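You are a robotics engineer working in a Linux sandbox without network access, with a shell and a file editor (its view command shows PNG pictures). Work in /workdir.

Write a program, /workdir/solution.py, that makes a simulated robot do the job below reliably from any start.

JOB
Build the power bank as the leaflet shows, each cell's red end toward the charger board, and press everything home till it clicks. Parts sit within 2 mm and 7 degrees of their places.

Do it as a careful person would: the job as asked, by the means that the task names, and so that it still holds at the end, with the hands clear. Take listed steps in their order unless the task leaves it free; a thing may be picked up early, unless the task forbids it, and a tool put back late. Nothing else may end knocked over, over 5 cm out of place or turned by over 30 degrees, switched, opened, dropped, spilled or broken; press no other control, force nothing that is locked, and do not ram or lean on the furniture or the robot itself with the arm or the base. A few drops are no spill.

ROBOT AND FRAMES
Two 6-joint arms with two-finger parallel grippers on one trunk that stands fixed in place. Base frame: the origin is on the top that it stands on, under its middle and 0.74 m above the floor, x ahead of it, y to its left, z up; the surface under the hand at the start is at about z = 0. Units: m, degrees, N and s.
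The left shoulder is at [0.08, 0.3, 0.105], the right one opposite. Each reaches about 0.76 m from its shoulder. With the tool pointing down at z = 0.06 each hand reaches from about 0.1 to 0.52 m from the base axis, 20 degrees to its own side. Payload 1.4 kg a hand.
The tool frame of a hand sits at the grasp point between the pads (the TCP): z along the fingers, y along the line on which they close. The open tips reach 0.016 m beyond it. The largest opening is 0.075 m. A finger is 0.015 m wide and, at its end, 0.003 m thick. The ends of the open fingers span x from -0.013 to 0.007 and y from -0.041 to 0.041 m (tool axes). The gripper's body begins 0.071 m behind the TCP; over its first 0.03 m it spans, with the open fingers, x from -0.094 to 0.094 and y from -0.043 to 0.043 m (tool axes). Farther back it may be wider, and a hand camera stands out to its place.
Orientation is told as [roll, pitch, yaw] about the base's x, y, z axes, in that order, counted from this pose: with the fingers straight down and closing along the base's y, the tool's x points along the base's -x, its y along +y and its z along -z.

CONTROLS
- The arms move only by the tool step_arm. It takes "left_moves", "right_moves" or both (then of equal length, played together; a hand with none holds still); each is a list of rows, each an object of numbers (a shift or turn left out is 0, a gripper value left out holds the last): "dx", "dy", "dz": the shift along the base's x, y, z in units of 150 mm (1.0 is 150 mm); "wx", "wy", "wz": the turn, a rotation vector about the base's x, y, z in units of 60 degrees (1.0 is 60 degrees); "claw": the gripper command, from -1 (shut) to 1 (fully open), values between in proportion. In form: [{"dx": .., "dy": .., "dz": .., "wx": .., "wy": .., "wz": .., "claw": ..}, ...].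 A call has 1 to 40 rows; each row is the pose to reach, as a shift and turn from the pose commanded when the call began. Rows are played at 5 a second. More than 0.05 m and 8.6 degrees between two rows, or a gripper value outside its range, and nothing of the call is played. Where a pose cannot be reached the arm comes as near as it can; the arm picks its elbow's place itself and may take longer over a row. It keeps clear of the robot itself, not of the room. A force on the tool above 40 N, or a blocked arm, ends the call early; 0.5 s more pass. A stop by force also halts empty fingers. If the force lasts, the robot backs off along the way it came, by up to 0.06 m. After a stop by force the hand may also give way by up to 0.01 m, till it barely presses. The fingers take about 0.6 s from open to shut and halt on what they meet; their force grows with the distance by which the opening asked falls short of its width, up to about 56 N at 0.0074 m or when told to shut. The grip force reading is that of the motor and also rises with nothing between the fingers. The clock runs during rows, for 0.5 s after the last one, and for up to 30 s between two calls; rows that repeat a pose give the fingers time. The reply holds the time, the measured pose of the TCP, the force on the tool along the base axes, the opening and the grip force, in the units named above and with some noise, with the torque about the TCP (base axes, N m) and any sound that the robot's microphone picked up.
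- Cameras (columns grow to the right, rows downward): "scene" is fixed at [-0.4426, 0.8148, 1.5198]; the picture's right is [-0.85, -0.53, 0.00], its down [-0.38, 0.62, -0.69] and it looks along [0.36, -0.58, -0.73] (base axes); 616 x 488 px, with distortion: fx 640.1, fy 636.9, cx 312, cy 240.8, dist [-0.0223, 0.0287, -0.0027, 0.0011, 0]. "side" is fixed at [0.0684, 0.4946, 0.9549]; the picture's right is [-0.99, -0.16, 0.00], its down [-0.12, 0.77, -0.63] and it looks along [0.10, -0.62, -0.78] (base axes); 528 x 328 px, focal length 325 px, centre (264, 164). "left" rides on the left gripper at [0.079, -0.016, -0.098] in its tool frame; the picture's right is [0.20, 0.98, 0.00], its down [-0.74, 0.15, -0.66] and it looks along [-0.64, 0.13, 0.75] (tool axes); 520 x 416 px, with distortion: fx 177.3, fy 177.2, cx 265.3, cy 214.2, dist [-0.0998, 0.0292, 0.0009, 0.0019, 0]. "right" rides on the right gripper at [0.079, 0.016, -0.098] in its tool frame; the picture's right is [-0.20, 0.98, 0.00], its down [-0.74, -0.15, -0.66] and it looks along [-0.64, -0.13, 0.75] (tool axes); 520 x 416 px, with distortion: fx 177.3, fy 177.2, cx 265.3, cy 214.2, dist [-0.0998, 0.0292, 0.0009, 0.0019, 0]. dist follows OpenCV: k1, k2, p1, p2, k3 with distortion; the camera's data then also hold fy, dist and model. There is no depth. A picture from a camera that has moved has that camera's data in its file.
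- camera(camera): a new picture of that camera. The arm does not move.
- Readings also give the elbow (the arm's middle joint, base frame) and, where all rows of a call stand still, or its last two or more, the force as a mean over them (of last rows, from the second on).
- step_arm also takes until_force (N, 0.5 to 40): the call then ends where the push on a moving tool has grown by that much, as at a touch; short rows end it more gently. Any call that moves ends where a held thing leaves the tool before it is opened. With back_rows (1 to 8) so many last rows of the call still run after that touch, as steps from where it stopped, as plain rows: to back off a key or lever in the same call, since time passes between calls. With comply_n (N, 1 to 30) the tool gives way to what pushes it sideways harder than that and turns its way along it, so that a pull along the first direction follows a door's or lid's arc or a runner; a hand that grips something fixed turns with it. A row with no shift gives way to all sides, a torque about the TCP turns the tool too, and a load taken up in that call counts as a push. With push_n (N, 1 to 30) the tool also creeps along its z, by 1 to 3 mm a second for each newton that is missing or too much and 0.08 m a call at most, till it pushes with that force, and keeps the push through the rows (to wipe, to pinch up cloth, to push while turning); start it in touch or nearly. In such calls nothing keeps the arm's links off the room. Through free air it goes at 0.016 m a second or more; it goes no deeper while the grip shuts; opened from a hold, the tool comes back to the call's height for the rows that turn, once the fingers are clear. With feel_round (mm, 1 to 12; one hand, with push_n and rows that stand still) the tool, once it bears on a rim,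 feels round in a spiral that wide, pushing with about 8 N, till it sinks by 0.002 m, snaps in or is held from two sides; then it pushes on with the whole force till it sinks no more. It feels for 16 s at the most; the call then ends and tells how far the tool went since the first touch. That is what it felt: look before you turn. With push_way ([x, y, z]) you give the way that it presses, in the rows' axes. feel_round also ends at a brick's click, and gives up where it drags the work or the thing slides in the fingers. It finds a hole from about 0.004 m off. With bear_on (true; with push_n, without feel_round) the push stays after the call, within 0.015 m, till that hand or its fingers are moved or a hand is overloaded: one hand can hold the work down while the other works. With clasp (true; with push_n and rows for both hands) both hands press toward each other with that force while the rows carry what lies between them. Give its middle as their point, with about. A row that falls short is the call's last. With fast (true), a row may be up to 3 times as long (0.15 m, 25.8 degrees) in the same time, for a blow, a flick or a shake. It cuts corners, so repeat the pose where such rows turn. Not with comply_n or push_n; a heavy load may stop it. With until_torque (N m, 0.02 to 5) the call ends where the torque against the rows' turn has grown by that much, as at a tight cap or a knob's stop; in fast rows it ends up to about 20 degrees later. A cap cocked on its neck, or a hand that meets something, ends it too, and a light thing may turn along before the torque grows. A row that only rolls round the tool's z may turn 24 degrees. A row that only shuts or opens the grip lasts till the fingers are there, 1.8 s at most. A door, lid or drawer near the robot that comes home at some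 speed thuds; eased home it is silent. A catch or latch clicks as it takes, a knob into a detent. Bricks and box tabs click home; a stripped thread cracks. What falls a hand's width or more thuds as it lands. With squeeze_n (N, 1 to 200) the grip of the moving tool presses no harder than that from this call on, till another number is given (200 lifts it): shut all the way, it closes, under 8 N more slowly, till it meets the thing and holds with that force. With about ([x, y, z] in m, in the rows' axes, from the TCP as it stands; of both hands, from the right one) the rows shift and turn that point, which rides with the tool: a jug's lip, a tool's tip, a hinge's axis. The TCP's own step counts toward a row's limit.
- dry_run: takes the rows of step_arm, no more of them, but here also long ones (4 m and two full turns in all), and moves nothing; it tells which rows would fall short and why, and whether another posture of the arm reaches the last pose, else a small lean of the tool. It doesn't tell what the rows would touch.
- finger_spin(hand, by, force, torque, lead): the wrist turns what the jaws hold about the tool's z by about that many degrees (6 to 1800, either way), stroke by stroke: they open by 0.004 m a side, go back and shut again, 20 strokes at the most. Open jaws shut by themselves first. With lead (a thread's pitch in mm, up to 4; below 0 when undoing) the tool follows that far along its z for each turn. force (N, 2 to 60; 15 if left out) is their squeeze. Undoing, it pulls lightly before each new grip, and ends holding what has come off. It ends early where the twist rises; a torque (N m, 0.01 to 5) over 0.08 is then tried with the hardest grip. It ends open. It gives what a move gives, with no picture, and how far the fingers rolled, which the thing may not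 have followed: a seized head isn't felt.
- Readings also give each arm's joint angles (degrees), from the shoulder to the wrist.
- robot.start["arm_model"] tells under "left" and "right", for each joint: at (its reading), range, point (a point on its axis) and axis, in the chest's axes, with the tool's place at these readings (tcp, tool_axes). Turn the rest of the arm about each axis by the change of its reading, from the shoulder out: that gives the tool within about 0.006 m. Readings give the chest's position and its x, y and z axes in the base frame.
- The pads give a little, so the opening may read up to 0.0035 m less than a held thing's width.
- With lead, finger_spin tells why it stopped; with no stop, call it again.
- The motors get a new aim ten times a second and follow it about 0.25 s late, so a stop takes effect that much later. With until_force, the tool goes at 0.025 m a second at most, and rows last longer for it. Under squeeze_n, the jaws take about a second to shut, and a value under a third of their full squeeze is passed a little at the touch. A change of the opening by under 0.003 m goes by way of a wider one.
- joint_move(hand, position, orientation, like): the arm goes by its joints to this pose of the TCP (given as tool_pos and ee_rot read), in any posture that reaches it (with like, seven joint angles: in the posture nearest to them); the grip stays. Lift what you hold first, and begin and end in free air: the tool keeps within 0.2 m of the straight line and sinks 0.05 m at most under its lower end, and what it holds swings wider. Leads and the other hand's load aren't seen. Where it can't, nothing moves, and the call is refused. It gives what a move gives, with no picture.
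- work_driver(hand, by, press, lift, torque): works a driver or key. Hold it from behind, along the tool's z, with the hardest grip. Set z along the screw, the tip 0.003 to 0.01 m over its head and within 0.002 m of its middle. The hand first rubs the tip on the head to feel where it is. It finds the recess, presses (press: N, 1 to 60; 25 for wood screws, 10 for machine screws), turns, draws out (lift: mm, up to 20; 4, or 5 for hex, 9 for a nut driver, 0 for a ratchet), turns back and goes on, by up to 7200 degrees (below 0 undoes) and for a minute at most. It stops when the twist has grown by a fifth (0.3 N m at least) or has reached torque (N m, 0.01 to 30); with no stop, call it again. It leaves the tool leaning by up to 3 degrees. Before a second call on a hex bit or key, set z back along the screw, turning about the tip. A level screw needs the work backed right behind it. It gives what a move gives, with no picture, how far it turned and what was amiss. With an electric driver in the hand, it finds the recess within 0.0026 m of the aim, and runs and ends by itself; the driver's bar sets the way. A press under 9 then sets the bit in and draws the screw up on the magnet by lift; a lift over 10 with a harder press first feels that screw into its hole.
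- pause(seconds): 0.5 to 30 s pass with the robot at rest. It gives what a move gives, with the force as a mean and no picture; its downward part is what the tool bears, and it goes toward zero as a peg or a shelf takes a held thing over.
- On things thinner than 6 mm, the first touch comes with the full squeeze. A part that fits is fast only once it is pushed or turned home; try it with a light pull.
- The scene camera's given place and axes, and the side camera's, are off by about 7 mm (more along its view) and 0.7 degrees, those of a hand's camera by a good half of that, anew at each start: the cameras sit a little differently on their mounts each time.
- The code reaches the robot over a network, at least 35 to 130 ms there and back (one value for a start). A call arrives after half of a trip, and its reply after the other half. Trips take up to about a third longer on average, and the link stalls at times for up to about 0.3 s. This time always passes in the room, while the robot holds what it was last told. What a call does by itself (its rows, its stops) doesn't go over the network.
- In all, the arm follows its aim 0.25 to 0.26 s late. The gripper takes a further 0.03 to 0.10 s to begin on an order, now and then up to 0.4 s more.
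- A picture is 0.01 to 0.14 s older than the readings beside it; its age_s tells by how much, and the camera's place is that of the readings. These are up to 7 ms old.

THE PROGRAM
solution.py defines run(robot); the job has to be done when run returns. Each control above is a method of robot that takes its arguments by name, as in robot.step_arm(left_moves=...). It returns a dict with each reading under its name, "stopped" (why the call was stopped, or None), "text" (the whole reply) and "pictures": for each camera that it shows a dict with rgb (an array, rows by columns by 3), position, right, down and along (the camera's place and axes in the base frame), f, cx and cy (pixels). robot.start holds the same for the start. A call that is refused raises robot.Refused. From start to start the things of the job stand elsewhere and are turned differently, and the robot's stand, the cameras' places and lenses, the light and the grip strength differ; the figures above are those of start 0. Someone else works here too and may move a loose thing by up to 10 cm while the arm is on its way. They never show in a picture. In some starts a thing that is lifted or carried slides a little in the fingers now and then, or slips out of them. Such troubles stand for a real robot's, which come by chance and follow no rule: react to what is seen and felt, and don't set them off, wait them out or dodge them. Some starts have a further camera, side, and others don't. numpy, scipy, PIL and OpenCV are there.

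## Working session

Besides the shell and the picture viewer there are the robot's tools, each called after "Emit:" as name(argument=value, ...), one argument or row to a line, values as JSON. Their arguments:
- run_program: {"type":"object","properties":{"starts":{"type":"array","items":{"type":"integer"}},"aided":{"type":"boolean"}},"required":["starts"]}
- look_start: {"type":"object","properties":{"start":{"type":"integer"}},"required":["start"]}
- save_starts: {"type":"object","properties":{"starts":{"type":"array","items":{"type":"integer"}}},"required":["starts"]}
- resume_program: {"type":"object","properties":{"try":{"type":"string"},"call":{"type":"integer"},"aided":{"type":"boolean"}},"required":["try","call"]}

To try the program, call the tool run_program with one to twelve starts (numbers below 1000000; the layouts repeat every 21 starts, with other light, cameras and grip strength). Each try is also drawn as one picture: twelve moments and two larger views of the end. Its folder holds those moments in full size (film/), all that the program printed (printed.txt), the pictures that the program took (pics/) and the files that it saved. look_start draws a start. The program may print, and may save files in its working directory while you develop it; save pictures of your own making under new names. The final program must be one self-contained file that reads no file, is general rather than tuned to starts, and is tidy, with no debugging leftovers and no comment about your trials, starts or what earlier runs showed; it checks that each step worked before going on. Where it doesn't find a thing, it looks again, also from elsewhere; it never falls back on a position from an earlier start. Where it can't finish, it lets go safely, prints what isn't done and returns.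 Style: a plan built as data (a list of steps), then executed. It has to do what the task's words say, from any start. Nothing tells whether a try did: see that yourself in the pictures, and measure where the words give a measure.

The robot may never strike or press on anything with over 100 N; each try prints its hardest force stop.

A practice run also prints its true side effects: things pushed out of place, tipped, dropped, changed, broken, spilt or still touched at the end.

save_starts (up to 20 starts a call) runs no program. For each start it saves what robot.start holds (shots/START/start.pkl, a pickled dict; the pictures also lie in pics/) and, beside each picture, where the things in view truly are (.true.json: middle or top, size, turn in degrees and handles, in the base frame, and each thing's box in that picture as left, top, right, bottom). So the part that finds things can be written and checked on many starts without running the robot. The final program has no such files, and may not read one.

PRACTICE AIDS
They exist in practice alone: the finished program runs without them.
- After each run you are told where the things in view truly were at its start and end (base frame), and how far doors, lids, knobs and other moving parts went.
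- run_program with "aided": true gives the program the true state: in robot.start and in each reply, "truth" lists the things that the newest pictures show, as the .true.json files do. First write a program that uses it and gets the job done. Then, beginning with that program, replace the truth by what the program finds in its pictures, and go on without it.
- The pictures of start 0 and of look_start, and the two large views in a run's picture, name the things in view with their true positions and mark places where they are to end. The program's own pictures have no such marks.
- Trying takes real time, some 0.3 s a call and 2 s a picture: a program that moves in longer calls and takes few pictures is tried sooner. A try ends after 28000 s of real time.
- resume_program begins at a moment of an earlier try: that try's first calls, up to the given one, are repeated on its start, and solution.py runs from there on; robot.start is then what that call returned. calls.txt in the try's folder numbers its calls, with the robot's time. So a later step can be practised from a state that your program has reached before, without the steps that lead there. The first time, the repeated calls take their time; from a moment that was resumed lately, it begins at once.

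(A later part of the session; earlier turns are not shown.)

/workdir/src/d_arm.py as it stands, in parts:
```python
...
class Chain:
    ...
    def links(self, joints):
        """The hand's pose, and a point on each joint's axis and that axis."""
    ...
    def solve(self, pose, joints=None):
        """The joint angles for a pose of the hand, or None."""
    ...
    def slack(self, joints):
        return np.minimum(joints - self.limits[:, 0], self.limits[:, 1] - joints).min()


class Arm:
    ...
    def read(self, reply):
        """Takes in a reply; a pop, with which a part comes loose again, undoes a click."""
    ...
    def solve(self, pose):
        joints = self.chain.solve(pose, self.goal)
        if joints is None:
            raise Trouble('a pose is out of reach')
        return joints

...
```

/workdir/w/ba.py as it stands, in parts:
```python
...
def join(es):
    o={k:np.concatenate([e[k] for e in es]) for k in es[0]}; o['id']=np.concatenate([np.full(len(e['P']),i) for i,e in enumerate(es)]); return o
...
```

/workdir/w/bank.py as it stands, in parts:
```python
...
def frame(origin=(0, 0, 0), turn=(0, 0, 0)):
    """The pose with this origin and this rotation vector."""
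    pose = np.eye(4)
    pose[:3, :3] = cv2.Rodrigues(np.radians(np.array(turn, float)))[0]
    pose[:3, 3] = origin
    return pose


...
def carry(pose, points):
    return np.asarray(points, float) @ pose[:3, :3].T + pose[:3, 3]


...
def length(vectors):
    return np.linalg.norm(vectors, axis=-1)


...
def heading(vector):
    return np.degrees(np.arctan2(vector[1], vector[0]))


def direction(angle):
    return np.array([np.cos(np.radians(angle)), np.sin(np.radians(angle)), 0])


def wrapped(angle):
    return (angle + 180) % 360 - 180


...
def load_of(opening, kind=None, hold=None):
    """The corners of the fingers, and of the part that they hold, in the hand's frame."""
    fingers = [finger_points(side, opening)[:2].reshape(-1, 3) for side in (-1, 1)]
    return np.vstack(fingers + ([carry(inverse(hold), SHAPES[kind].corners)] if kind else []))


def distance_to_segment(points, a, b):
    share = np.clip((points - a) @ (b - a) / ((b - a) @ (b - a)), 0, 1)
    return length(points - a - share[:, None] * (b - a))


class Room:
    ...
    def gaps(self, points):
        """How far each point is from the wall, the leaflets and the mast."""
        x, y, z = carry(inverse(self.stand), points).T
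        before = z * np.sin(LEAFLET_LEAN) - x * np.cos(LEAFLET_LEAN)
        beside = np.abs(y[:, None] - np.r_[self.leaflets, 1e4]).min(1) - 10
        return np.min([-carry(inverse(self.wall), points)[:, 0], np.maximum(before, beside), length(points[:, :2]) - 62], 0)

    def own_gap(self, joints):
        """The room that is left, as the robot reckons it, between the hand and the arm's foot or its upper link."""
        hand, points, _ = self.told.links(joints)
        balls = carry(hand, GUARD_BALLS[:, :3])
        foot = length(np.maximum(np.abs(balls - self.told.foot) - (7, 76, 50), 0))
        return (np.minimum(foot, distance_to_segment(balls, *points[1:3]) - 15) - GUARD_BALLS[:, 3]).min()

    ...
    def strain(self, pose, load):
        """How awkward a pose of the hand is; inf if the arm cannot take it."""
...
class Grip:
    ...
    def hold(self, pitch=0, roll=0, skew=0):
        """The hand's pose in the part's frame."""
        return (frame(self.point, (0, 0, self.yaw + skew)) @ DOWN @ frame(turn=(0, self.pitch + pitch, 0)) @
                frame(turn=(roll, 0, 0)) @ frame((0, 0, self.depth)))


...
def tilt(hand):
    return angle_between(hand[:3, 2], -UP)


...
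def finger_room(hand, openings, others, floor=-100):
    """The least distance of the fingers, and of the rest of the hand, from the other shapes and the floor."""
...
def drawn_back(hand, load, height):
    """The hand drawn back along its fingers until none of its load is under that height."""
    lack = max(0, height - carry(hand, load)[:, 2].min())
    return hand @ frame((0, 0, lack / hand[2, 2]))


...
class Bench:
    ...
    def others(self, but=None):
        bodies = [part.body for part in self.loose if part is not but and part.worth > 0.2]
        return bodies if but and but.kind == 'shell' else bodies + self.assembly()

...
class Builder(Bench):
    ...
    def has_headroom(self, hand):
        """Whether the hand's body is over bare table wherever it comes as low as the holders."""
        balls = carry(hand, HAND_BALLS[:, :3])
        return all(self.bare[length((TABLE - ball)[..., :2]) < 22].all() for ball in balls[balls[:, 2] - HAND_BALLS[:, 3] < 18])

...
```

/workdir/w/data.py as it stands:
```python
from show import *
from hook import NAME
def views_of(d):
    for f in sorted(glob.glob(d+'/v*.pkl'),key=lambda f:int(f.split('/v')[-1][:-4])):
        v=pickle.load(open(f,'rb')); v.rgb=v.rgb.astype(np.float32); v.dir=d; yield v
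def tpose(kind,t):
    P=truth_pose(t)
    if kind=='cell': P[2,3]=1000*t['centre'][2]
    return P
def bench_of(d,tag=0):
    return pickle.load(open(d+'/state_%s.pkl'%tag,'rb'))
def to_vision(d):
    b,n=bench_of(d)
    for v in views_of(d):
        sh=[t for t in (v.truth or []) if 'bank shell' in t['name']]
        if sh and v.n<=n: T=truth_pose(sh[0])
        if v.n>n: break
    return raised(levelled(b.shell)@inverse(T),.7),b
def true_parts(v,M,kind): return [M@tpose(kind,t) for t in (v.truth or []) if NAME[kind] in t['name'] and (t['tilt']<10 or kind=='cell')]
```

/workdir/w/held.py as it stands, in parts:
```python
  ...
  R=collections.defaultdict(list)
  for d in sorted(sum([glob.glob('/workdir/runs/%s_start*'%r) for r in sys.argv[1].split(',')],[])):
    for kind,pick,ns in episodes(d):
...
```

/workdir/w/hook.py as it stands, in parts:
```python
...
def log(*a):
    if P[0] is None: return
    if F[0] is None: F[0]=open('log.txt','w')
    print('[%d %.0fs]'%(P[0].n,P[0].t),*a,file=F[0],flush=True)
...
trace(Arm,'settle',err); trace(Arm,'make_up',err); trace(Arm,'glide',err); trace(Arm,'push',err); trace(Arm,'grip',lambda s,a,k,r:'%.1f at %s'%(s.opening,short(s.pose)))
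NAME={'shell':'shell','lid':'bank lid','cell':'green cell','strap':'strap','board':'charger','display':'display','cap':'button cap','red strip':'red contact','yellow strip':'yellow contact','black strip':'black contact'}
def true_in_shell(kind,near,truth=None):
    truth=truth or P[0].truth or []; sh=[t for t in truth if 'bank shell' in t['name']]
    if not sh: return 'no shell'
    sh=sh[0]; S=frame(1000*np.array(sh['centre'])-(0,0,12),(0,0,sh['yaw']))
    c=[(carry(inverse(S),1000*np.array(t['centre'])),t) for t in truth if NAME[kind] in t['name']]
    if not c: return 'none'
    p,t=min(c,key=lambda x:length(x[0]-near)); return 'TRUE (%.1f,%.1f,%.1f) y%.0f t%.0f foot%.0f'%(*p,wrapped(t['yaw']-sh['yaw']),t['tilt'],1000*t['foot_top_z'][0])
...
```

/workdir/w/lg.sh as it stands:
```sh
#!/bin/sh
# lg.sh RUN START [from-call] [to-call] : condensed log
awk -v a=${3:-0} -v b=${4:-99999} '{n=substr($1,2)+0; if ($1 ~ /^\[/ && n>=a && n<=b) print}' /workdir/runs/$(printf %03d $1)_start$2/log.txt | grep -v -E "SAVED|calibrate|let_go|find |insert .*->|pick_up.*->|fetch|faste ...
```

```bash
cd /workdir/w; python show.py 38_49 229,232,235,243 0,0,520,416 raw; ls ../runs/038_start49/v2*.pkl | tr '\n' ' '; python - <<'E'
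from data import *
for v in views_of('/workdir/runs/038_start49'):
    if 200<v.n<260:
        print(v.n,[(t['name'],t['centre'],t['yaw'],t['tilt'],t['foot_top_z']) for t in v.truth if 'display' in t['name'] or 'bank shell' in t['name']])
E
```

```text
../runs/038_start49/v203.pkl ../runs/038_start49/v206.pkl ../runs/038_start49/v209.pkl ../runs/038_start49/v21.pkl ../runs/038_start49/v216.pkl ../runs/038_start49/v229.pkl ../runs/038_start49/v232.pkl ../runs/038_start49/v235.pkl ../runs/038_start49/v238.pkl ../runs/038_start49/v24.pkl ../runs/038_start49/v241.pkl ../runs/038_start49/v244.pkl ../runs/038_start49/v247.pkl ../runs/038_start49/v250.pkl ../runs/038_start49/v253.pkl ../runs/038_start49/v256.pkl ../runs/038_start49/v259.pkl ../runs/038_start49/v262.pkl ../runs/038_start49/v265.pkl ../runs/038_start49/v268.pkl ../runs/038_start49/v27.pkl ../runs/038_start49/v273.pkl ../runs/038_start49/v276.pkl ../runs/038_start49/v279.pkl ../runs/038_start49/v282.pkl ../runs/038_start49/v285.pkl ../runs/038_start49/v288.pkl ../runs/038_start49/v291.pkl ../runs/038_start49/v294.pkl ../runs/038_start49/v297.pkl 203 [('white bank shell', [0.249, -0.208, 0.012], 89.0, 0, [0.0, 0.024]), ('level display', [0.087, -0.16, 0.008], -175.0, 0, [0.0, 0.016])]
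206 [('white bank shell', [0.249, -0.208, 0.012], 89.0, 0, [0.0, 0.024]), ('level display', [0.087, -0.16, 0.008], -175.0, 0, [0.0, 0.016])]
209 [('white bank shell', [0.249, -0.208, 0.012], 89.0, 0, [0.0, 0.024]), ('level display', [0.087, -0.16, 0.008], -175.0, 0, [0.0, 0.016])]
216 [('white bank shell', [0.249, -0.208, 0.012], 89.0, 0, [0.0, 0.024]), ('level display', [0.087, -0.16, 0.008], -175.0, 0, [0.0, 0.016])]
229 [('white bank shell', [0.249, -0.208, 0.012], 89.0, 0, [0.0, 0.024]), ('level display', [0.228, -0.239, 0.016], -4.0, 89, [0.005, 0.028])]
232 [('white bank shell', [0.249, -0.208, 0.012], 89.0, 0, [0.0, 0.024]), ('level display', [0.228, -0.239, 0.016], -4.0, 89, [0.005, 0.028])]
235 [('white bank shell', [0.249, -0.208, 0.012], 89.0, 0, [0.0, 0.024]), ('level display', [0.228, -0.239, 0.016], -4.0, 89, [0.005, 0.028])]
238 [('white bank shell', [0.249, -0.208, 0.012], 89.0, 0, [0.0, 0.024]), ('level display', [0.228, -0.239, 0.016], -4.0, 89, [0.005, 0.028])]
241 [('white bank shell', [0.249, -0.208, 0.012], 89.0, 0, [0.0, 0.024]), ('level display', [0.228, -0.239, 0.016], -4.0, 89, [0.005, 0.028])]
244 [('white bank shell', [0.249, -0.208, 0.012], 89.0, 0, [0.0, 0.024]), ('level display', [0.228, -0.239, 0.016], -4.0, 89, [0.005, 0.028])]
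247 [('white bank shell', [0.249, -0.208, 0.012], 89.0, 0, [0.0, 0.024]), ('level display', [0.228, -0.239, 0.016], -4.0, 89, [0.005, 0.028])]
250 [('white bank shell', [0.249, -0.208, 0.012], 89.0, 0, [0.0, 0.024]), ('level display', [0.228, -0.239, 0.016], -4.0, 89, [0.005, 0.028])]
253 [('white bank shell', [0.249, -0.208, 0.012], 89.0, 0, [0.0, 0.024]), ('level display', [0.228, -0.239, 0.016], -4.0, 89, [0.005, 0.028])]
256 [('white bank shell', [0.249, -0.208, 0.012], 89.0, 0, [0.0, 0.024]), ('level display', [0.228, -0.239, 0.016], -4.0, 89, [0.005, 0.028])]
259 [('white bank shell', [0.249, -0.208, 0.012], 89.0, 0, [0.0, 0.024]), ('level display', [0.228, -0.239, 0.016], -4.0, 89, [0.005, 0.028])]Traceback (most recent call last):
  File "/workdir/w/show.py", line 21, in <module>
    v=load(run,n); last={}
  File "/workdir/w/show.py", line 5, in load
    d=glob.glob('/workdir/runs/%03d_start%s'%(int(r),s))[0]; v=pickle.load(open(f'{d}/v{n}.pkl','rb')); v.rgb=v.rgb.astype(np.float32); return v
                                                                           ~~~~^^^^^^^^^^^^^^^^^^^^^^
FileNotFoundError: [Errno 2] No such file or directory: '/workdir/runs/038_start49/v243.pkl'
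```

```bash
cd /workdir/w; python show.py 38_49 216,229,232,235 @228,-239,16,60 raw
```

```text
(no output)
```

View /workdir/w/a.png

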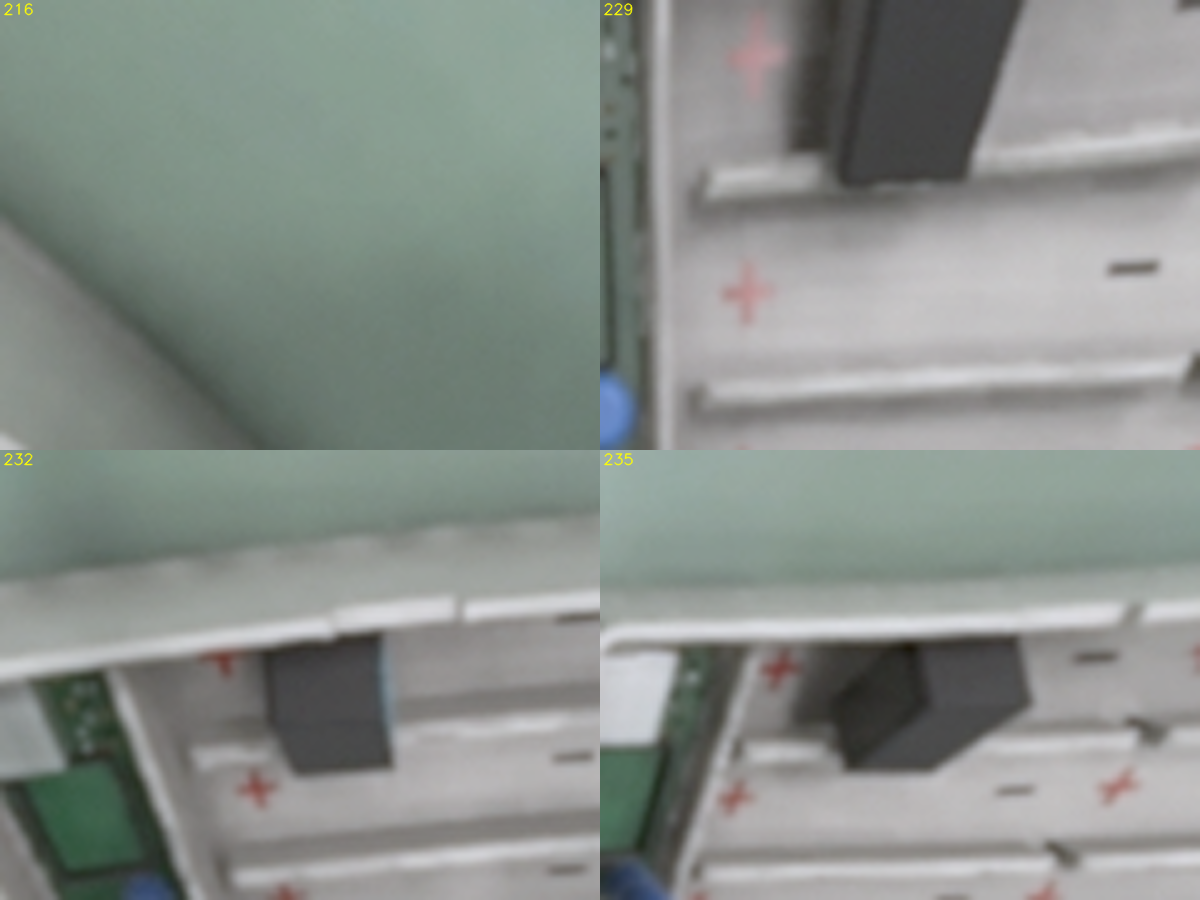

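```bash
cd /workdir/w; cat > t60.py <<'E'
from data import *
b,n=bench_of('/workdir/runs/038_start42','failed')
r=b.room; ch=b.arm.chain
print('wall',r.wall[:3,3],heading(r.wall[:3,0]),'stand',r.stand[:3,3],heading(r.stand[:3,0]),r.leaflets.min(),r.leaflets.max())
start=b.arm.goal; load=b.load()
print(start,r.gap(start,load))
def parts(joints,load):
    hand, points, _ = ch.links(joints)
    balls, sizes, load = carry(hand, HAND_BALLS[:, :3]), HAND_BALLS[:, 3], carry(hand, load)
    return (r.gaps(points[2:]) - (45, 48, 55, 45)).round(), (r.gaps(balls) - sizes).min().round(), r.gaps(load).min().round(), (balls[:, 2] - sizes).min().round(), r.own_gap(joints).round()
print(parts(start,load))
goal=ch.solve(frame((250,-300,60))@DOWN)
def hub(joints):
    swing = np.clip(joints[0], -30, 30)
    pose = frame(ch.foot + 240 * direction(swing) + (0, 0, 70), (0, 0, swing - joints[5])) @ DOWN
    return ch.solve(pose, np.r_[swing, 10, 100, 60, 90, joints[5]])
for j in r.leg(start,hub(start)): print(j.round(),ch.pose(j)[:3,3].round(),parts(j,load))
print('45')
b,n=bench_of('/workdir/runs/038_start45','failed'); r=b.room; ch=b.arm.chain
pose=frame((141.3,-379,9.8),(0,0,90))
print([(p.kind,p.pose[:3,3].round(),p.worth) for p in b.loose])
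import collections
c=collections.Counter()
for lean in itertools.product(*map(either_way,LEANS['cell'])):
  for grip in GRIPS['cell']:
    h=pose@grip.hold(*lean); load=load_of(min(grip.width+8,75))
    if tilt(h)>42: c['tilt']+=1; continue
    j=ch.solve(h)
    if j is None: c['ik']+=1; continue
    if ch.slack(j)<2.5: c['slack%d'%np.minimum(j-ch.limits[:,0],ch.limits[:,1]-j).argmin()]+=1; continue
    if r.gap(j,load)<8: c['gap']+=1; continue
    if r.strain(drawn_back(h,load,50),load)==np.inf: c['up']+=1; continue
    fr=finger_room(h,(grip.width+5,grip.width),b.others(),.3)
    print(grip.point,grip.yaw,lean,round(r.strain(h,load),1),round(fr,1),b.has_headroom(h),round(r.own_gap(j)))
print(c)
E
python t60.py 2>&1 | cut -c1-200 | head -90
```

```text
wall [  67.99 -751.93    0.  ] -89.0 stand [ 484.1 -300.     0. ] 0.0 -280.0 140.0
[-42.53  53.74  37.58  70.4   70.51 -51.71] 25.031903726969745
(array([245.,  71.,  25.,  64.]), np.float64(43.0), np.float64(25.0), np.float64(92.0), np.float64(180.0))
[-40.  48.  47.  68.  72. -51.] [ 453. -610.   58.] (array([262.,  93.,  50.,  76.]), np.float64(37.0), np.float64(6.0), np.float64(95.0), np.float64(182.0))
[-38.  43.  56.  66.  74. -50.] [ 441. -586.   59.] (array([279., 116.,  69.,  81.]), np.float64(42.0), np.float64(15.0), np.float64(96.0), np.float64(184.0))
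[-36.  37.  64.  65.  76. -49.] [ 428. -562.   61.] (array([296., 139.,  74.,  88.]), np.float64(51.0), np.float64(28.0), np.float64(97.0), np.float64(186.0))
[-34.  33.  72.  64.  78. -48.] [ 412. -539.   62.] (array([311., 152.,  81.,  98.]), np.float64(63.0), np.float64(43.0), np.float64(98.0), np.float64(187.0))
[-33.  28.  79.  63.  80. -48.] [ 394. -518.   63.] (array([311., 161.,  90., 109.]), np.float64(76.0), np.float64(59.0), np.float64(99.0), np.float64(183.0))
[-31.  23.  85.  62.  82. -47.] [ 376. -498.   64.] (array([293., 171., 100., 122.]), np.float64(91.0), np.float64(77.0), np.float64(101.0), np.float64(174.0))
[-29.  19.  91.  62.  83. -46.] [ 356. -480.   66.] (array([275., 183., 112., 135.]), np.float64(106.0), np.float64(95.0), np.float64(101.0), np.float64(164.0))
[-27.  15.  97.  62.  85. -46.] [ 337. -464.   67.] (array([259., 194., 124., 149.]), np.float64(121.0), np.float64(114.0), np.float64(102.0), np.float64(152.0))
[-26.  11. 101.  63.  86. -45.] [ 318. -450.   68.] (array([245., 206., 136., 162.]), np.float64(137.0), np.float64(132.0), np.float64(103.0), np.float64(139.0))
[-25.   7. 106.  63.  88. -44.] [ 300. -438.   68.] (array([232., 217., 147., 176.]), np.float64(151.0), np.float64(149.0), np.float64(104.0), np.float64(127.0))
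[-23.   4. 109.  64.  89. -44.] [ 283. -428.   69.] (array([222., 228., 159., 188.]), np.float64(165.0), np.float64(165.0), np.float64(104.0), np.float64(116.0))
[-22.   1. 113.  64.  90. -44.] [ 268. -420.   70.] (array([213., 238., 169., 200.]), np.float64(178.0), np.float64(179.0), np.float64(105.0), np.float64(106.0))
45
[('strap', array([ 271., -608.,   11.]), np.float64(0.9230917662153555)), ('strap', array([ 371., -612.,   10.]), np.float64(0.5983159301332767)), ('lid', array([ 424., -315.,   17.]), np.float64(0.98
(-24, 0, 0) 180 (-24, 24, 0) 6.7 -1.1 True -4
(0, 0, 0) 270 (-12, -24, 0) 3.1 -11.6 True 7
(0, 0, 0) 270 (-12, -12, 0) 6.0 -4.4 True -3
(-24, 0, 0) 180 (-12, 24, 0) 5.8 -0.7 True -2
(0, 0, 0) 270 (0, -24, 0) 2.8 -10.5 True 19
(-24, 0, 0) 0 (0, -24, 0) 4.8 -0.1 True 6
(0, 0, 0) 270 (0, -12, 0) 2.1 -3.2 True 10
(-24, 0, 0) 0 (0, -12, 0) 10.3 -0.1 True -3
(-16, 0, 0) 180 (0, 24, 0) 6.4 -0.5 True -4
(-24, 0, 0) 180 (0, 24, 0) 4.5 -0.1 True 0
(-16, 0, 0) 0 (12, -24, 0) 6.3 -1.7 True -2
(-24, 0, 0) 0 (12, -24, 0) 4.6 -0.6 True 2
(0, 0, 0) 270 (12, -12, 0) 1.6 -4.4 True 14
(-24, 0, 0) 180 (12, 12, 0) 5.6 -0.4 True -3
(-16, 0, 0) 180 (12, 24, 0) 5.0 -1.7 True -1
(-24, 0, 0) 180 (12, 24, 0) 3.3 -0.7 True 4
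(-24, 0, 0) 0 (24, -24, 0) 5.8 -1.9 True -1
(0, 0, 0) 270 (24, -12, 0) 2.5 -4.9 True 15
(0, 0, 0) 270 (24, 0, 0) 4.8 0.2 True -2
(-24, 0, 0) 180 (24, 12, 0) 3.9 -0.6 True 1
(0, 0, 0) 270 (35, 0, 0) 3.3 -1.6 True 5
Counter({'gap': 272, 'slack5': 104, 'up': 9, 'slack1': 5, 'slack3': 5, 'slack0': 2, 'slack2': 2})
```

```bash
cd /workdir/w; grep -E "^\[(7[4-8][0-9]|67[0-9]) " ../runs/038_start45/log.txt | cut -c1-200 | head -50; python - <<'E'
from data import *
for v in views_of('/workdir/runs/038_start45'):
    if v.n in (3,6,9,12,60,63,66) or 640<v.n<680 or 750<v.n<760:
        print(v.n,[(t['centre'],t['yaw']) for t in v.truth if 'green cell' in t['name'] and t['centre'][2]<.012])
E
```

```text
[674 969s]   locate cell@P(256.9,-311.6,36.5 h-92.6 t1.1)  -> None 
[674 969s]   find cell  -> cell@P(287.4,-250.0,17.6 h87.2 t1.3) 
[742 1047s]    fused cell way(1.00,2) (v739 v742)  -> (0.30 Fit(P(284.0,-309.5,13.7 h-95.0 t7.2) s0.71 v0.86)) 
[742 1047s]    fused cell way(0.97,2) (v739 v742)  -> (0.39 Fit(P(284.0,-309.5,13.8 h-95.4 t6.7) s0.63 v0.73)) 
[742 1047s]    fused cell way(0.90,2) (v739 v742)  -> (0.00 Fit(P(284.8,-309.5,11.6 h-94.4 t10.8) s0.76 v0.85)) 
[742 1047s]   locate cell@P(276.2,-303.9,22.2 h-94.1 t0.6)  -> Fit(P(284.0,-309.5,13.8 h-95.4 t6.7) s0.63 v0.73) EST (52.1,-0.7,12.9) y-2 t7 TRUE (49.0,0.6,13.0) y0 t0 foot4
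[751 1060s]   find cell  -> cell@P(141.2,-378.7,9.8 h89.4 t2.9) 
[757 1064s]    fused cell way(1.00,2) (v754 v757)  -> (1.34 Fit(P(141.3,-379.0,9.8 h90.0 t0.1) s0.97 v1.00)) 
[757 1064s]   locate cell@P(141.2,-378.7,9.8 h89.4 t2.9)  -> Fit(P(141.3,-379.0,9.8 h90.0 t0.1) s0.97 v1.00) EST (128.5,-139.3,9.0) y-177 t1 TRUE (127.5,-139.5,9.0) y-177 t0 foot0
[758 1064s]    ?? dry 11 right hand would fall short: row 11 (row 11: the arm would meet the robot's body; short by 0.012 m and 2.0 degrees; no clear posture reaches the last pose from here; it does w
[759 1064s]    ?? dry 16 right hand would fall short: row 13, 14, 16 (row 13: the arm would meet the robot's body; short by 0.005 m and 0.0 degrees; no clear posture reaches the last pose from here)
[760 1064s]    ?? dry 15 right hand would fall short: row 13, 15 (row 13: the arm would meet the robot's body; short by 0.008 m and 0.0 degrees; no clear posture reaches the last pose from here; it do
[761 1064s]    ?? dry 19 right hand would fall short: row 17, 19 (row 17: the arm would meet the robot's body; short by 0.008 m and 0.0 degrees; no clear posture reaches the last pose from here)
[762 1064s]    ?? dry 17 right hand would fall short: row 14, 15, 16, 17 (row 14: the arm would meet the robot's body; short by 0.017 m and 0.0 degrees; no clear posture reaches the last pose from her
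[763 1064s]    ?? dry 18 right hand would fall short: row 18 (row 18: the arm would meet the robot's body; short by 0.011 m and 2.0 degrees; no clear posture reaches the last pose from here; it does w
[764 1064s]    ?? dry 18 right hand would fall short: row 12, 13, 14, 15, 16, 17, 18 (row 12: the arm would meet the robot's body; short by 0.006 m and 9.0 degrees; no clear posture reaches the last p
[765 1064s]    ?? dry 14 right hand would fall short: row 10, 11, 12, 13, 14 (row 10: the arm would meet the robot's body; short by 0.01 m and 0.0 degrees; no clear posture reaches the last pose from 
[766 1064s]    ?? dry 22 right hand would fall short: row 19, 20, 22 (row 19: the arm would meet the robot's body; short by 0.003 m and 0.0 degrees; no clear posture reaches the last pose from here)
[781 1079s]   find cell  -> cell@P(257.4,-311.9,36.1 h-92.4 t1.0) 
3 [([0.094, -0.557, 0.009], 144.0), ([0.13, -0.381, 0.009], 90.0), ([0.188, -0.672, 0.009], 12.0), ([0.435, -0.622, 0.009], 137.0)]
6 [([0.094, -0.557, 0.009], 144.0), ([0.13, -0.381, 0.009], 90.0), ([0.188, -0.672, 0.009], 12.0), ([0.435, -0.622, 0.009], 137.0)]
9 [([0.094, -0.557, 0.009], 144.0), ([0.13, -0.381, 0.009], 90.0), ([0.188, -0.672, 0.009], 12.0), ([0.435, -0.622, 0.009], 137.0)]
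12 [([0.094, -0.557, 0.009], 144.0), ([0.13, -0.381, 0.009], 90.0), ([0.188, -0.672, 0.009], 12.0), ([0.435, -0.622, 0.009], 137.0)]
60 [([0.094, -0.557, 0.009], 144.0), ([0.13, -0.381, 0.009], 90.0), ([0.188, -0.672, 0.009], 12.0), ([0.435, -0.622, 0.009], 137.0)]
63 [([0.094, -0.557, 0.009], 144.0), ([0.13, -0.381, 0.009], 90.0), ([0.188, -0.672, 0.009], 12.0), ([0.435, -0.622, 0.009], 137.0)]
66 [([0.094, -0.557, 0.009], 144.0), ([0.13, -0.381, 0.009], 90.0), ([0.188, -0.672, 0.009], 12.0), ([0.435, -0.622, 0.009], 137.0)]
641 [([0.13, -0.381, 0.009], 90.0)]
644 [([0.13, -0.381, 0.009], 90.0)]
647 [([0.13, -0.381, 0.009], 90.0)]
650 [([0.13, -0.381, 0.009], 90.0)]
653 [([0.13, -0.381, 0.009], 90.0)]
656 [([0.13, -0.381, 0.009], 90.0)]
659 [([0.13, -0.381, 0.009], 90.0)]
662 [([0.13, -0.381, 0.009], 90.0)]
665 [([0.13, -0.381, 0.009], 90.0)]
668 [([0.13, -0.381, 0.009], 90.0)]
671 [([0.13, -0.381, 0.009], 90.0)]
674 [([0.13, -0.381, 0.009], 90.0)]
677 [([0.13, -0.381, 0.009], 90.0)]
751 [([0.13, -0.381, 0.009], 90.0)]
754 [([0.13, -0.381, 0.009], 90.0)]
757 [([0.13, -0.381, 0.009], 90.0)]
```

```bash
cd /workdir/w; cat > t61.py <<'E'
from data import *
b,n=bench_of('/workdir/runs/038_start45','failed'); r=b.room; ch=b.arm.chain
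print(ch.errors.round(1), ch.limits.T)
pose=frame((141.3,-379,9.8),(0,0,90))
def own(joints):
    hand, points, _ = r.told.links(joints)
    balls = carry(hand, GUARD_BALLS[:, :3])
    foot = length(np.maximum(np.abs(balls - r.told.foot) - (7, 76, 50), 0))- GUARD_BALLS[:, 3]
    link=distance_to_segment(balls, *points[1:3]) - 15- GUARD_BALLS[:, 3]
    return foot,link
out=[]
for lean in itertools.product(range(-36,37,12),range(-36,37,12),(-30,-15,0,15,30)):
  for grip in GRIPS['cell']:
    h=pose@grip.hold(*lean); load=load_of(min(grip.width+8,75))
    if tilt(h)>42 or (grip.width>60 and (lean[1] or lean[2])): continue
    j=ch.solve(h)
    if j is None or ch.slack(j)<2.5: continue
    f,l=own(j)
    fr=finger_room(h,(grip.width+6,grip.width),[],.3)
    out.append((min(f.min(),l.min()),grip.point,grip.yaw,lean,round(fr,1),f.argmin(),round(f.min()),l.argmin(),round(l.min()),j.round().tolist(),round(r.gap(j,load))))
out.sort(key=lambda o:-o[0])
for o in [o for o in out if o[4]>0][:25]: print('%.0f'%o[0],*o[1:])
print()
for o in [o for o in out if o[4]>0 and o[3][2]==0][:10]: print('%.0f'%o[0],*o[1:])
E
python t61.py 2>&1 | cut -c1-200 | head -90
```

```text
[-0.2  0.1 -3.2 -1.9 -1.5  0.2  0.   0.9  1.4 -0.2 -0.2 -0.8 -0.7  0.4 -0.3  0.2  0.1] [[-148.  -88.    2.  -88.    2. -118.]
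 [ 173.  118.  175.   88.  178.  118.]]
27 (-24, 0, 0) 180 (36, 12, 30) 1.4 4 27 0 36 [-48.0, 25.0, 119.0, 78.0, 97.0, 11.0] 8
20 (-24, 0, 0) 180 (24, 12, 30) 2.1 4 20 0 29 [-47.0, 13.0, 126.0, 71.0, 99.0, 14.0] 22
20 (-24, 0, 0) 180 (36, 0, 30) 4.0 4 20 0 30 [-56.0, 23.0, 120.0, 77.0, 90.0, 5.0] 16
19 (-24, 0, 0) 180 (12, 24, 30) 0.3 4 19 0 32 [-36.0, 6.0, 132.0, 68.0, 109.0, 26.0] 18
17 (-24, 0, 0) 180 (36, 12, 15) 1.4 4 17 0 48 [-56.0, 24.0, 119.0, 78.0, 93.0, 17.0] 8
15 (-24, 0, 0) 180 (24, 0, 30) 5.0 4 15 0 20 [-55.0, 11.0, 128.0, 70.0, 90.0, 6.0] 27
14 (-24, 0, 0) 180 (12, 12, 30) 3.2 4 14 0 19 [-45.0, -0.0, 134.0, 65.0, 101.0, 17.0] 26
14 (-24, 0, 0) 180 (36, -12, 30) 1.4 4 14 0 24 [-64.0, 23.0, 121.0, 77.0, 82.0, -1.0] 8
13 (-16, 0, 0) 180 (36, 0, 30) 2.0 4 13 0 27 [-55.0, 22.0, 123.0, 76.0, 89.0, 6.0] 14
12 (-24, 0, 0) 180 (0, 24, 30) 1.6 4 12 0 23 [-32.0, -6.0, 139.0, 63.0, 113.0, 32.0] 22
11 (-24, 0, 0) 180 (12, 24, 15) 0.3 4 11 0 54 [-42.0, 8.0, 130.0, 70.0, 106.0, 34.0] 18
10 (-24, 0, 0) 180 (24, 12, 15) 2.1 4 10 0 45 [-54.0, 13.0, 126.0, 72.0, 95.0, 21.0] 22
10 (-24, 0, 0) 180 (24, -12, 30) 2.1 4 10 0 13 [-64.0, 11.0, 128.0, 70.0, 82.0, -2.0] 22
9 (-24, 0, 0) 180 (36, 0, 15) 4.0 4 9 0 39 [-64.0, 22.0, 122.0, 76.0, 86.0, 11.0] 16
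8 (-16, 0, 0) 180 (12, 12, 30) 0.8 4 8 0 17 [-43.0, -1.0, 135.0, 64.0, 100.0, 18.0] 20
7 (-16, 0, 0) 180 (24, 0, 30) 2.8 4 7 0 17 [-54.0, 9.0, 130.0, 69.0, 90.0, 7.0] 19
7 (-24, 0, 0) 180 (0, 12, 30) 4.5 4 8 0 7 [-42.0, -13.0, 141.0, 59.0, 104.0, 20.0] 19
7 (-24, 0, 0) 180 (36, 12, 0) 1.4 4 7 4 59 [-64.0, 23.0, 121.0, 77.0, 88.0, 23.0] 8
6 (-24, 0, 0) 180 (-12, 24, 30) 0.3 4 6 0 15 [-26.0, -16.0, 145.0, 60.0, 119.0, 39.0] 18
6 (-24, 0, 0) 180 (12, 0, 30) 6.3 4 10 0 6 [-55.0, -3.0, 135.0, 63.0, 91.0, 7.0] 18
6 (-24, 0, 0) 0 (0, -24, 0) 1.6 3 6 1 10 [-21.0, -8.0, 142.0, 73.0, 100.0, -108.0] 18
6 (0, 0, 0) 270 (36, 0, 0) 1.6 3 33 0 6 [-20.0, 17.0, 130.0, 72.0, 103.0, -15.0] 14
5 (-24, 0, 0) 180 (0, 24, 15) 1.6 4 5 2 45 [-37.0, -2.0, 136.0, 66.0, 111.0, 42.0] 17
5 (-24, 0, 0) 180 (12, 12, 15) 3.2 4 5 0 39 [-51.0, 1.0, 133.0, 66.0, 98.0, 26.0] 17
4 (-24, 0, 0) 180 (12, 24, 0) 0.3 4 4 4 51 [-49.0, 9.0, 128.0, 72.0, 103.0, 42.0] 16

7 (-24, 0, 0) 180 (36, 12, 0) 1.4 4 7 4 59 [-64.0, 23.0, 121.0, 77.0, 88.0, 23.0] 8
6 (-24, 0, 0) 0 (0, -24, 0) 1.6 3 6 1 10 [-21.0, -8.0, 142.0, 73.0, 100.0, -108.0] 18
6 (0, 0, 0) 270 (36, 0, 0) 1.6 3 33 0 6 [-20.0, 17.0, 130.0, 72.0, 103.0, -15.0] 14
4 (-24, 0, 0) 180 (12, 24, 0) 0.3 4 4 4 51 [-49.0, 9.0, 128.0, 72.0, 103.0, 42.0] 16
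2 (-24, 0, 0) 0 (12, -24, 0) 0.3 3 4 1 2 [-10.0, -9.0, 146.0, 70.0, 107.0, -93.0] 14
1 (-24, 0, 0) 180 (24, 12, 0) 2.1 4 1 4 54 [-61.0, 12.0, 127.0, 72.0, 92.0, 28.0] 13
0 (-24, 0, 0) 180 (0, 24, 0) 1.6 4 0 2 41 [-43.0, 0.0, 134.0, 68.0, 109.0, 51.0] 12
-1 (-24, 0, 0) 180 (36, 0, 0) 4.0 4 -1 0 48 [-72.0, 20.0, 124.0, 74.0, 81.0, 17.0] 11
-2 (0, 0, 0) 270 (24, 0, 0) 2.3 3 28 0 -2 [-22.0, 4.0, 136.0, 67.0, 101.0, -19.0] 10
-2 (-24, 0, 0) 180 (-12, 24, 0) 0.3 4 -2 2 27 [-35.0, -7.0, 138.0, 66.0, 115.0, 62.0] 10
```

```bash
cd /workdir/w; cat > t62.py <<'E'
from data import *
import re,hook
for run in ('036','038'):
  for d in sorted(glob.glob('/workdir/runs/%s_start*'%run)):
    L=open(d+'/log.txt').read().split('\n'); out=[]
    for i,l in enumerate(L):
        m=re.match(r'\[(\d+) .*seems_placed (\w+ strip)',l)
        if m:
            try: v=pickle.load(open(d+'/v%s.pkl'%m[1],'rb'))
            except Exception: continue
            x={'red strip':-56,'yellow strip':14,'black strip':84}[m[2]]
            t=hook.true_in_shell(m[2],np.array([x,0,12]),v.truth)
            q=re.match(r'TRUE \((.*),(.*),(.*)\) y(.*) t(.*) foot(.*)',t)
            if q: out.append('%s %.1f,%.1f y%d t%d f%s'%(m[2][0],float(q[1])-x,float(q[2]),wrapped(2*float(q[4]))/2,float(q[5]),q[6]))
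        m=re.match(r'\[(\d+) .*press (\w+ strip).*-> (\w+)',l)
        if m: out.append(m[3][0])
        if 'examine' in l and 'strip' in l: out.append('EX')
    print(d[-7:],' | '.join(out).replace('| T |','+').replace('| F |','FF')[:250])
E
python t62.py
```

```text
start21 
start22 r 0.5,-0.4 y0 t5 f3 + r -0.5,-0.7 y0 t0 f4 + y -0.7,0.2 y0 t0 f4 + y -0.7,0.2 y0 t0 f4 + b -0.3,-0.8 y0 t0 f4 + b 0.6,-0.5 y0 t0 f4 | T
start24 r -0.1,1.1 y0 t0 f4 + r -0.1,0.1 y0 t0 f4 + y 0.0,0.7 y-1 t0 f4 + y -1.0,0.7 y-1 t0 f4 + b -0.9,0.3 y0 t0 f4 + b 0.1,0.4 y0 t0 f4 | T
start26 r 0.0,-0.0 y0 t5 f3 + r 0.0,-0.0 y0 t0 f4 + y 0.0,0.8 y0 t0 f4 + y 0.0,0.8 y0 t0 f4 + b 0.0,0.5 y0 t0 f4 + b 0.0,0.5 y0 t0 f4 | T
start27 r 0.6,-0.8 y0 t5 f3 + r -0.3,-0.5 y0 t0 f4 + y -0.4,0.3 y0 t0 f4 + y -0.4,0.3 y0 t0 f4 + b 0.9,0.0 y0 t0 f4 + b -0.3,-0.7 y0 t0 f4 | T
start28 r -1.0,0.0 y0 t0 f4 + r -1.0,0.0 y0 t0 f4 + y 0.0,-0.5 y0 t0 f4 + y 1.0,-0.5 y0 t0 f4 + b 0.1,-0.1 y0 t0 f4 FF EX
start29 r 0.9,-0.2 y0 t5 f3 + r 0.0,-0.5 y0 t0 f4 + y -0.4,-0.5 y-1 t0 f4 + y -0.4,-0.5 y0 t0 f4 + b 0.2,-1.3 y0 t0 f4 + b 0.2,-1.3 y0 t0 f4 | T
start30 
start32 r -0.4,0.5 y0 t0 f4 + r -0.4,0.5 y0 t0 f4 + y 0.3,-0.6 y0 t0 f4 + y 0.3,-0.6 y0 t0 f4 + b 0.5,0.7 y0 t0 f4 + b 0.1,-0.2 y0 t0 f4 | T
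start33 r 0.4,0.7 y0 t5 f3 + r 0.4,0.7 y0 t0 f4 + y 0.1,-0.2 y0 t0 f4 + y 0.1,-0.2 y0 t0 f4 + b 0.0,-0.1 y0 t0 f4 + b 0.0,-0.1 y0 t0 f4 | T
start37 r -0.4,-0.3 y0 t0 f4 + r 0.4,0.2 y0 t0 f4 + y -0.1,-0.3 y-1 t0 f4 + y -0.1,-0.3 y0 t0 f4 + b 0.2,-1.3 y-1 t0 f4 FF EX
start40 
start25 r -1.0,0.0 y0 t0 f4 + r 0.0,0.0 y0 t0 f4 + y 0.0,0.0 y0 t0 f4 + y 0.0,0.0 y0 t0 f4 + b 0.0,1.0 y0 t0 f4 + b 0.0,1.0 y0 t0 f4 | T
start35 r -0.1,0.9 y-1 t0 f4 + r -0.1,0.9 y-1 t0 f4 + y 0.0,0.3 y1 t0 f4 + y 0.0,-0.7 y1 t0 f4 + b 0.1,-0.9 y-1 t0 f4 + b 0.1,-0.9 y-1 t0 f4 | T
start39 r 0.7,-0.5 y0 t5 f3 + r -0.5,0.3 y0 t0 f4 + y -0.7,0.0 y0 t0 f4 + y -0.7,0.0 y0 t0 f4 + b -0.6,0.2 y1 t0 f4 + b -0.6,0.2 y1 t0 f4 | T
start42 r -0.3,1.5 y0 t0 f4 + r -0.3,1.5 y0 t0 f4 + y 0.6,0.0 y1 t0 f4 + y 0.6,0.0 y1 t0 f4 + b -0.8,-0.1 y0 t0 f4 + b -0.8,-0.1 y0 t0 f4 | T
start43 r 0.9,-0.8 y0 t5 f3 + r -0.3,-1.5 y0 t0 f4 + y -0.4,0.5 y1 t0 f4 + y -0.4,0.5 y0 t0 f4 + b 0.2,-0.2 y0 t0 f4 + b 0.2,-0.2 y0 t0 f4 | T
start44 r 0.0,-0.0 y0 t0 f4 + r 0.0,-0.0 y0 t0 f4 + y 0.0,-0.5 y0 t0 f4 + y 0.0,-0.5 y0 t0 f4 + b 0.0,-1.4 y-1 t0 f4 + b 0.0,-1.4 y-1 t0 f4 | T
start45 r -0.1,0.1 y0 t0 f4 + r -0.1,0.1 y0 t0 f4 + y 0.0,-0.0 y1 t0 f4 + y 0.0,-0.0 y0 t0 f4 + b 0.1,-0.6 y0 t0 f4 + b 0.2,-1.6 y0 t0 f4 | T
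start49 
start50 r -0.9,-0.4 y0 t0 f4 + r -0.1,0.1 y0 t0 f4 + y -0.1,0.2 y0 t0 f4 + y -0.1,0.2 y0 t0 f4 + b 0.4,-0.6 y1 t0 f4 + b 0.4,-0.6 y1 t0 f4 FF EX | b 0.7,0.7 y0 t0 f4 + b 0.7,0.7 y0 t0 f4 FF EX
start51 r 0.0,0.0 y0 t5 f3 + r 0.0,0.0 y0 t0 f4 + y 0.0,0.0 y0 t0 f4 + y 0.0,0.0 y0 t0 f4 + b 1.0,-1.0 y0 t0 f4 + b 1.0,-1.0 y0 t0 f4 | T
start58 
start61 r -1.1,-1.0 y0 t0 f4 + r -1.1,-1.0 y0 t0 f4 + y 0.0,-0.5 y0 t0 f4 + y 0.0,-0.5 y0 t0 f4 + b 0.1,0.1 y0 t0 f4 + b 0.1,0.1 y0 t0 f4 | T
```

```bash
cd /workdir; grep -h -E "kept_in_grip.*False|lower.*False" runs/038_start*/log.txt | wc -l; for s in 42 51 28 58; do f=runs/038_start$s/log.txt; n=$(grep -m1 "MISHAP the red strip does not go in" $f | sed -E 's/^\[([0-9]+).*/\1/'); echo "== $s $n"; [ -n "$n" ] && Z=0 W=190 sh w/lg.sh 38 $s $((n-28)) $n | grep -v -E "fused|locate|close_in"; done
```

```text
5
== 42 280
252 grip 4.30 15 4.4
253 grip 0 15 2.9
260 sight_held v260 True s0.93 v0.33) held P(-11.2,0.0,16.2 h-90.0 t0.1) EST (-40.5,-1.2,49.1) y-157 t0 TRUE (-40.2,-1.1,49.0) y-157 t1 foot41
263 sight_held v263 True s0.93 v0.33) held P(-11.2,0.0,16.2 h-90.0 t0.1) EST (-41.6,-0.5,36.6) y-158 t0 TRUE (-42.4,-0.7,36.0) y-158 t1 foot28
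266 sight_held v266 True s0.93 v0.33) held P(-11.1,0.0,16.2 h-90.0 t0.1) EST (-41.7,-1.1,36.8) y-158 t0 TRUE (-42.2,-1.7,37.0) y-158 t1 foot28
269 sight_held v269 True s0.93 v0.33) held P(-11.2,0.0,16.2 h-90.0 t0.2) EST (-41.5,-0.9,36.7) y-158 t0 TRUE (-42.2,-1.7,36.0) y-158 t1 foot27
270 settle P(18.0,-507.5,43.7 h97.0 t0.5) err [-0.07 -0.06 0.21] F [ 0.2 0.5 -1.4]
271 sight_held v271 True s0.93 v0.33) held P(-11.2,0.0,16.2 h-90.0 t0.2) EST (-41.7,-1.1,36.5) y-158 t0 TRUE (-41.2,-1.4,36.0) y-157 t0 foot27
272 settle P(17.7,-507.1,44.0 h96.9 t0.4) err [ 0.15 -0.21 0.39] F [ 0.1 0.4 -1.3]
273 sight_held v273 True s0.93 v0.33) held P(-11.2,0.0,16.1 h-90.0 t0.2) EST (-41.5,-1.2,36.6) y-158 t0 TRUE (-42.2,-1.7,36.0) y-158 t0 foot28
277 glide P(7.3,-503.3,30.1 h74.8 t0.3) err [-0.02 -0.5 0.36] F [ 0.7 0. -1.7]
279 glide P(7.9,-503.5,20.3 h74.8 t0.3) err [-0.22 0.02 -0.07] F [ 0.8 0. -1.1]
280 sight_held v280 True s1.00 v0.16) held P(-11.8,0.0,12.8 h-90.0 t1.1) EST (-56.6,-1.4,16.1) y-180 t1 TRUE (-56.3,0.5,12.0) y-180 t1 foot4
280 kept_in_grip -> False 
280 MISHAP the red strip does not go in
== 51 304
276 grip 0 15 3.1
282 sight_held v282 True s0.89 v0.34) held P(-9.9,0.0,16.0 h90.0 t0.1) EST (-43.0,1.6,46.6) y23 t0 TRUE (-43.0,2.2,47.0) y-157 t1 foot38
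285 sight_held v285 True s0.89 v0.34) held P(-9.9,0.0,16.0 h90.0 t0.1) EST (-42.2,-1.1,37.8) y22 t0 TRUE (-43.0,-0.8,38.0) y-158 t1 foot29
288 sight_held v288 True s0.89 v0.34) held P(-9.8,0.0,16.0 h90.0 t0.1) EST (-42.8,1.2,36.3) y22 t0 TRUE (-44.0,1.2,37.0) y-158 t1 foot28
290 settle P(44.4,-534.0,45.6 h112.0 t0.4) err [-0.07 -0.03 -0.91] F [-0.4 1.1 -1. ]
291 sight_held v291 True s0.89 v0.34) held P(-9.8,0.0,16.0 h90.0 t0.1) EST (-42.5,-0.4,35.5) y22 t0 TRUE (-43.0,-0.8,36.0) y-157 t1 foot27
294 sight_held v294 True s0.89 v0.34) held P(-9.8,0.0,15.9 h90.0 t0.1) EST (-42.0,-1.1,36.8) y22 t0 TRUE (-42.0,-0.7,37.0) y-157 t1 foot28
297 sight_held v297 True s0.89 v0.34) held P(-9.7,0.0,16.0 h90.0 t0.2) EST (-42.9,-0.2,36.1) y22 t0 TRUE (-44.0,0.2,37.0) y-157 t1 foot28
304 sight_held v304 True s1.00 v0.18) held P(-10.6,0.0,12.4 h90.0 t1.8) EST (-57.5,-1.1,16.8) y0 t2 TRUE (-56.0,0.0,13.0) y-180 t1 foot4
304 kept_in_grip -> False 
304 MISHAP the red strip does not go in
== 28 
== 58 282
256 settle P(316.2,-124.1,31.1 h-103.0 t12.0) err [-0.43 -0.75 0.04] F [ 0.6 -0.3 -1.2]
258 glide P(315.6,-126.4,20.1 h-103.0 t12.0) err [ 1.02 1.43 1.06] F [-0.5 -0.2 1.2]
259 make_up P(315.6,-126.4,20.1 h-103.0 t12.0) 1.60 err [-0.53 0.35 1.17] F [-0.3 -0.1 0.7]
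260 grip 4.30 15 4.8
261 grip 0 15 2.9
262 glide P(315.6,-126.4,32.1 h-103.0 t12.0) err [-1.08 -1.86 -2.71] F [0.5 0.9 0.2]
267 sight_held v267 True s0.83 v0.28) held P(-15.7,0.0,12.6 h90.0 t12.0) EST (-42.6,-1.6,48.9) y23 t1 TRUE (-41.7,0.2,48.0) y-158 t3 foot39
270 sight_held v270 True s0.74 v0.28) held P(-15.6,0.0,12.6 h90.0 t12.0) EST (-42.2,1.3,35.6) y22 t0 TRUE (-42.7,1.9,35.0) y-159 t3 foot26
273 sight_held v273 True s0.87 v0.28) held P(-15.6,0.0,12.6 h90.0 t12.0) EST (-42.3,1.0,36.1) y22 t0 TRUE (-41.8,2.4,36.0) y-159 t3 foot27
275 sight_held v275 True s0.70 v0.28) held P(-15.6,0.0,12.6 h90.0 t12.0) EST (-41.8,0.1,36.4) y22 t0 TRUE (-41.3,1.6,36.0) y-159 t3 foot27
279 glide P(199.5,-332.7,29.8 h149.7 t12.1) err [ 0.85 -0.32 -0.25] F [0.8 0.3 1.3]
282 sight_held v282 True s1.00 v0.13) held P(-15.8,0.0,9.8 h90.0 t11.9) EST (-56.7,-0.2,15.6) y-0 t0 TRUE (-55.6,-0.7,12.0) y-180 t3 foot3
282 kept_in_grip -> False 
282 MISHAP the red strip does not go ingrep: runs/038_start28/log.txt: No such file or directory
```

```bash
cd /workdir/w; python show.py 38_42 273,280 190,90,370,225 both; cp a.png a1.png;  python show.py 38_58 275,282 190,70,370,205 both; python -c "
import cv2,numpy as np
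cv2.imwrite('a.png',cv2.resize(np.hstack([cv2.imread('a1.png'),cv2.imread('a.png')]),None,fx=.66,fy=.66,interpolation=cv2.INTER_AREA))"
```

```text
(no output)
```

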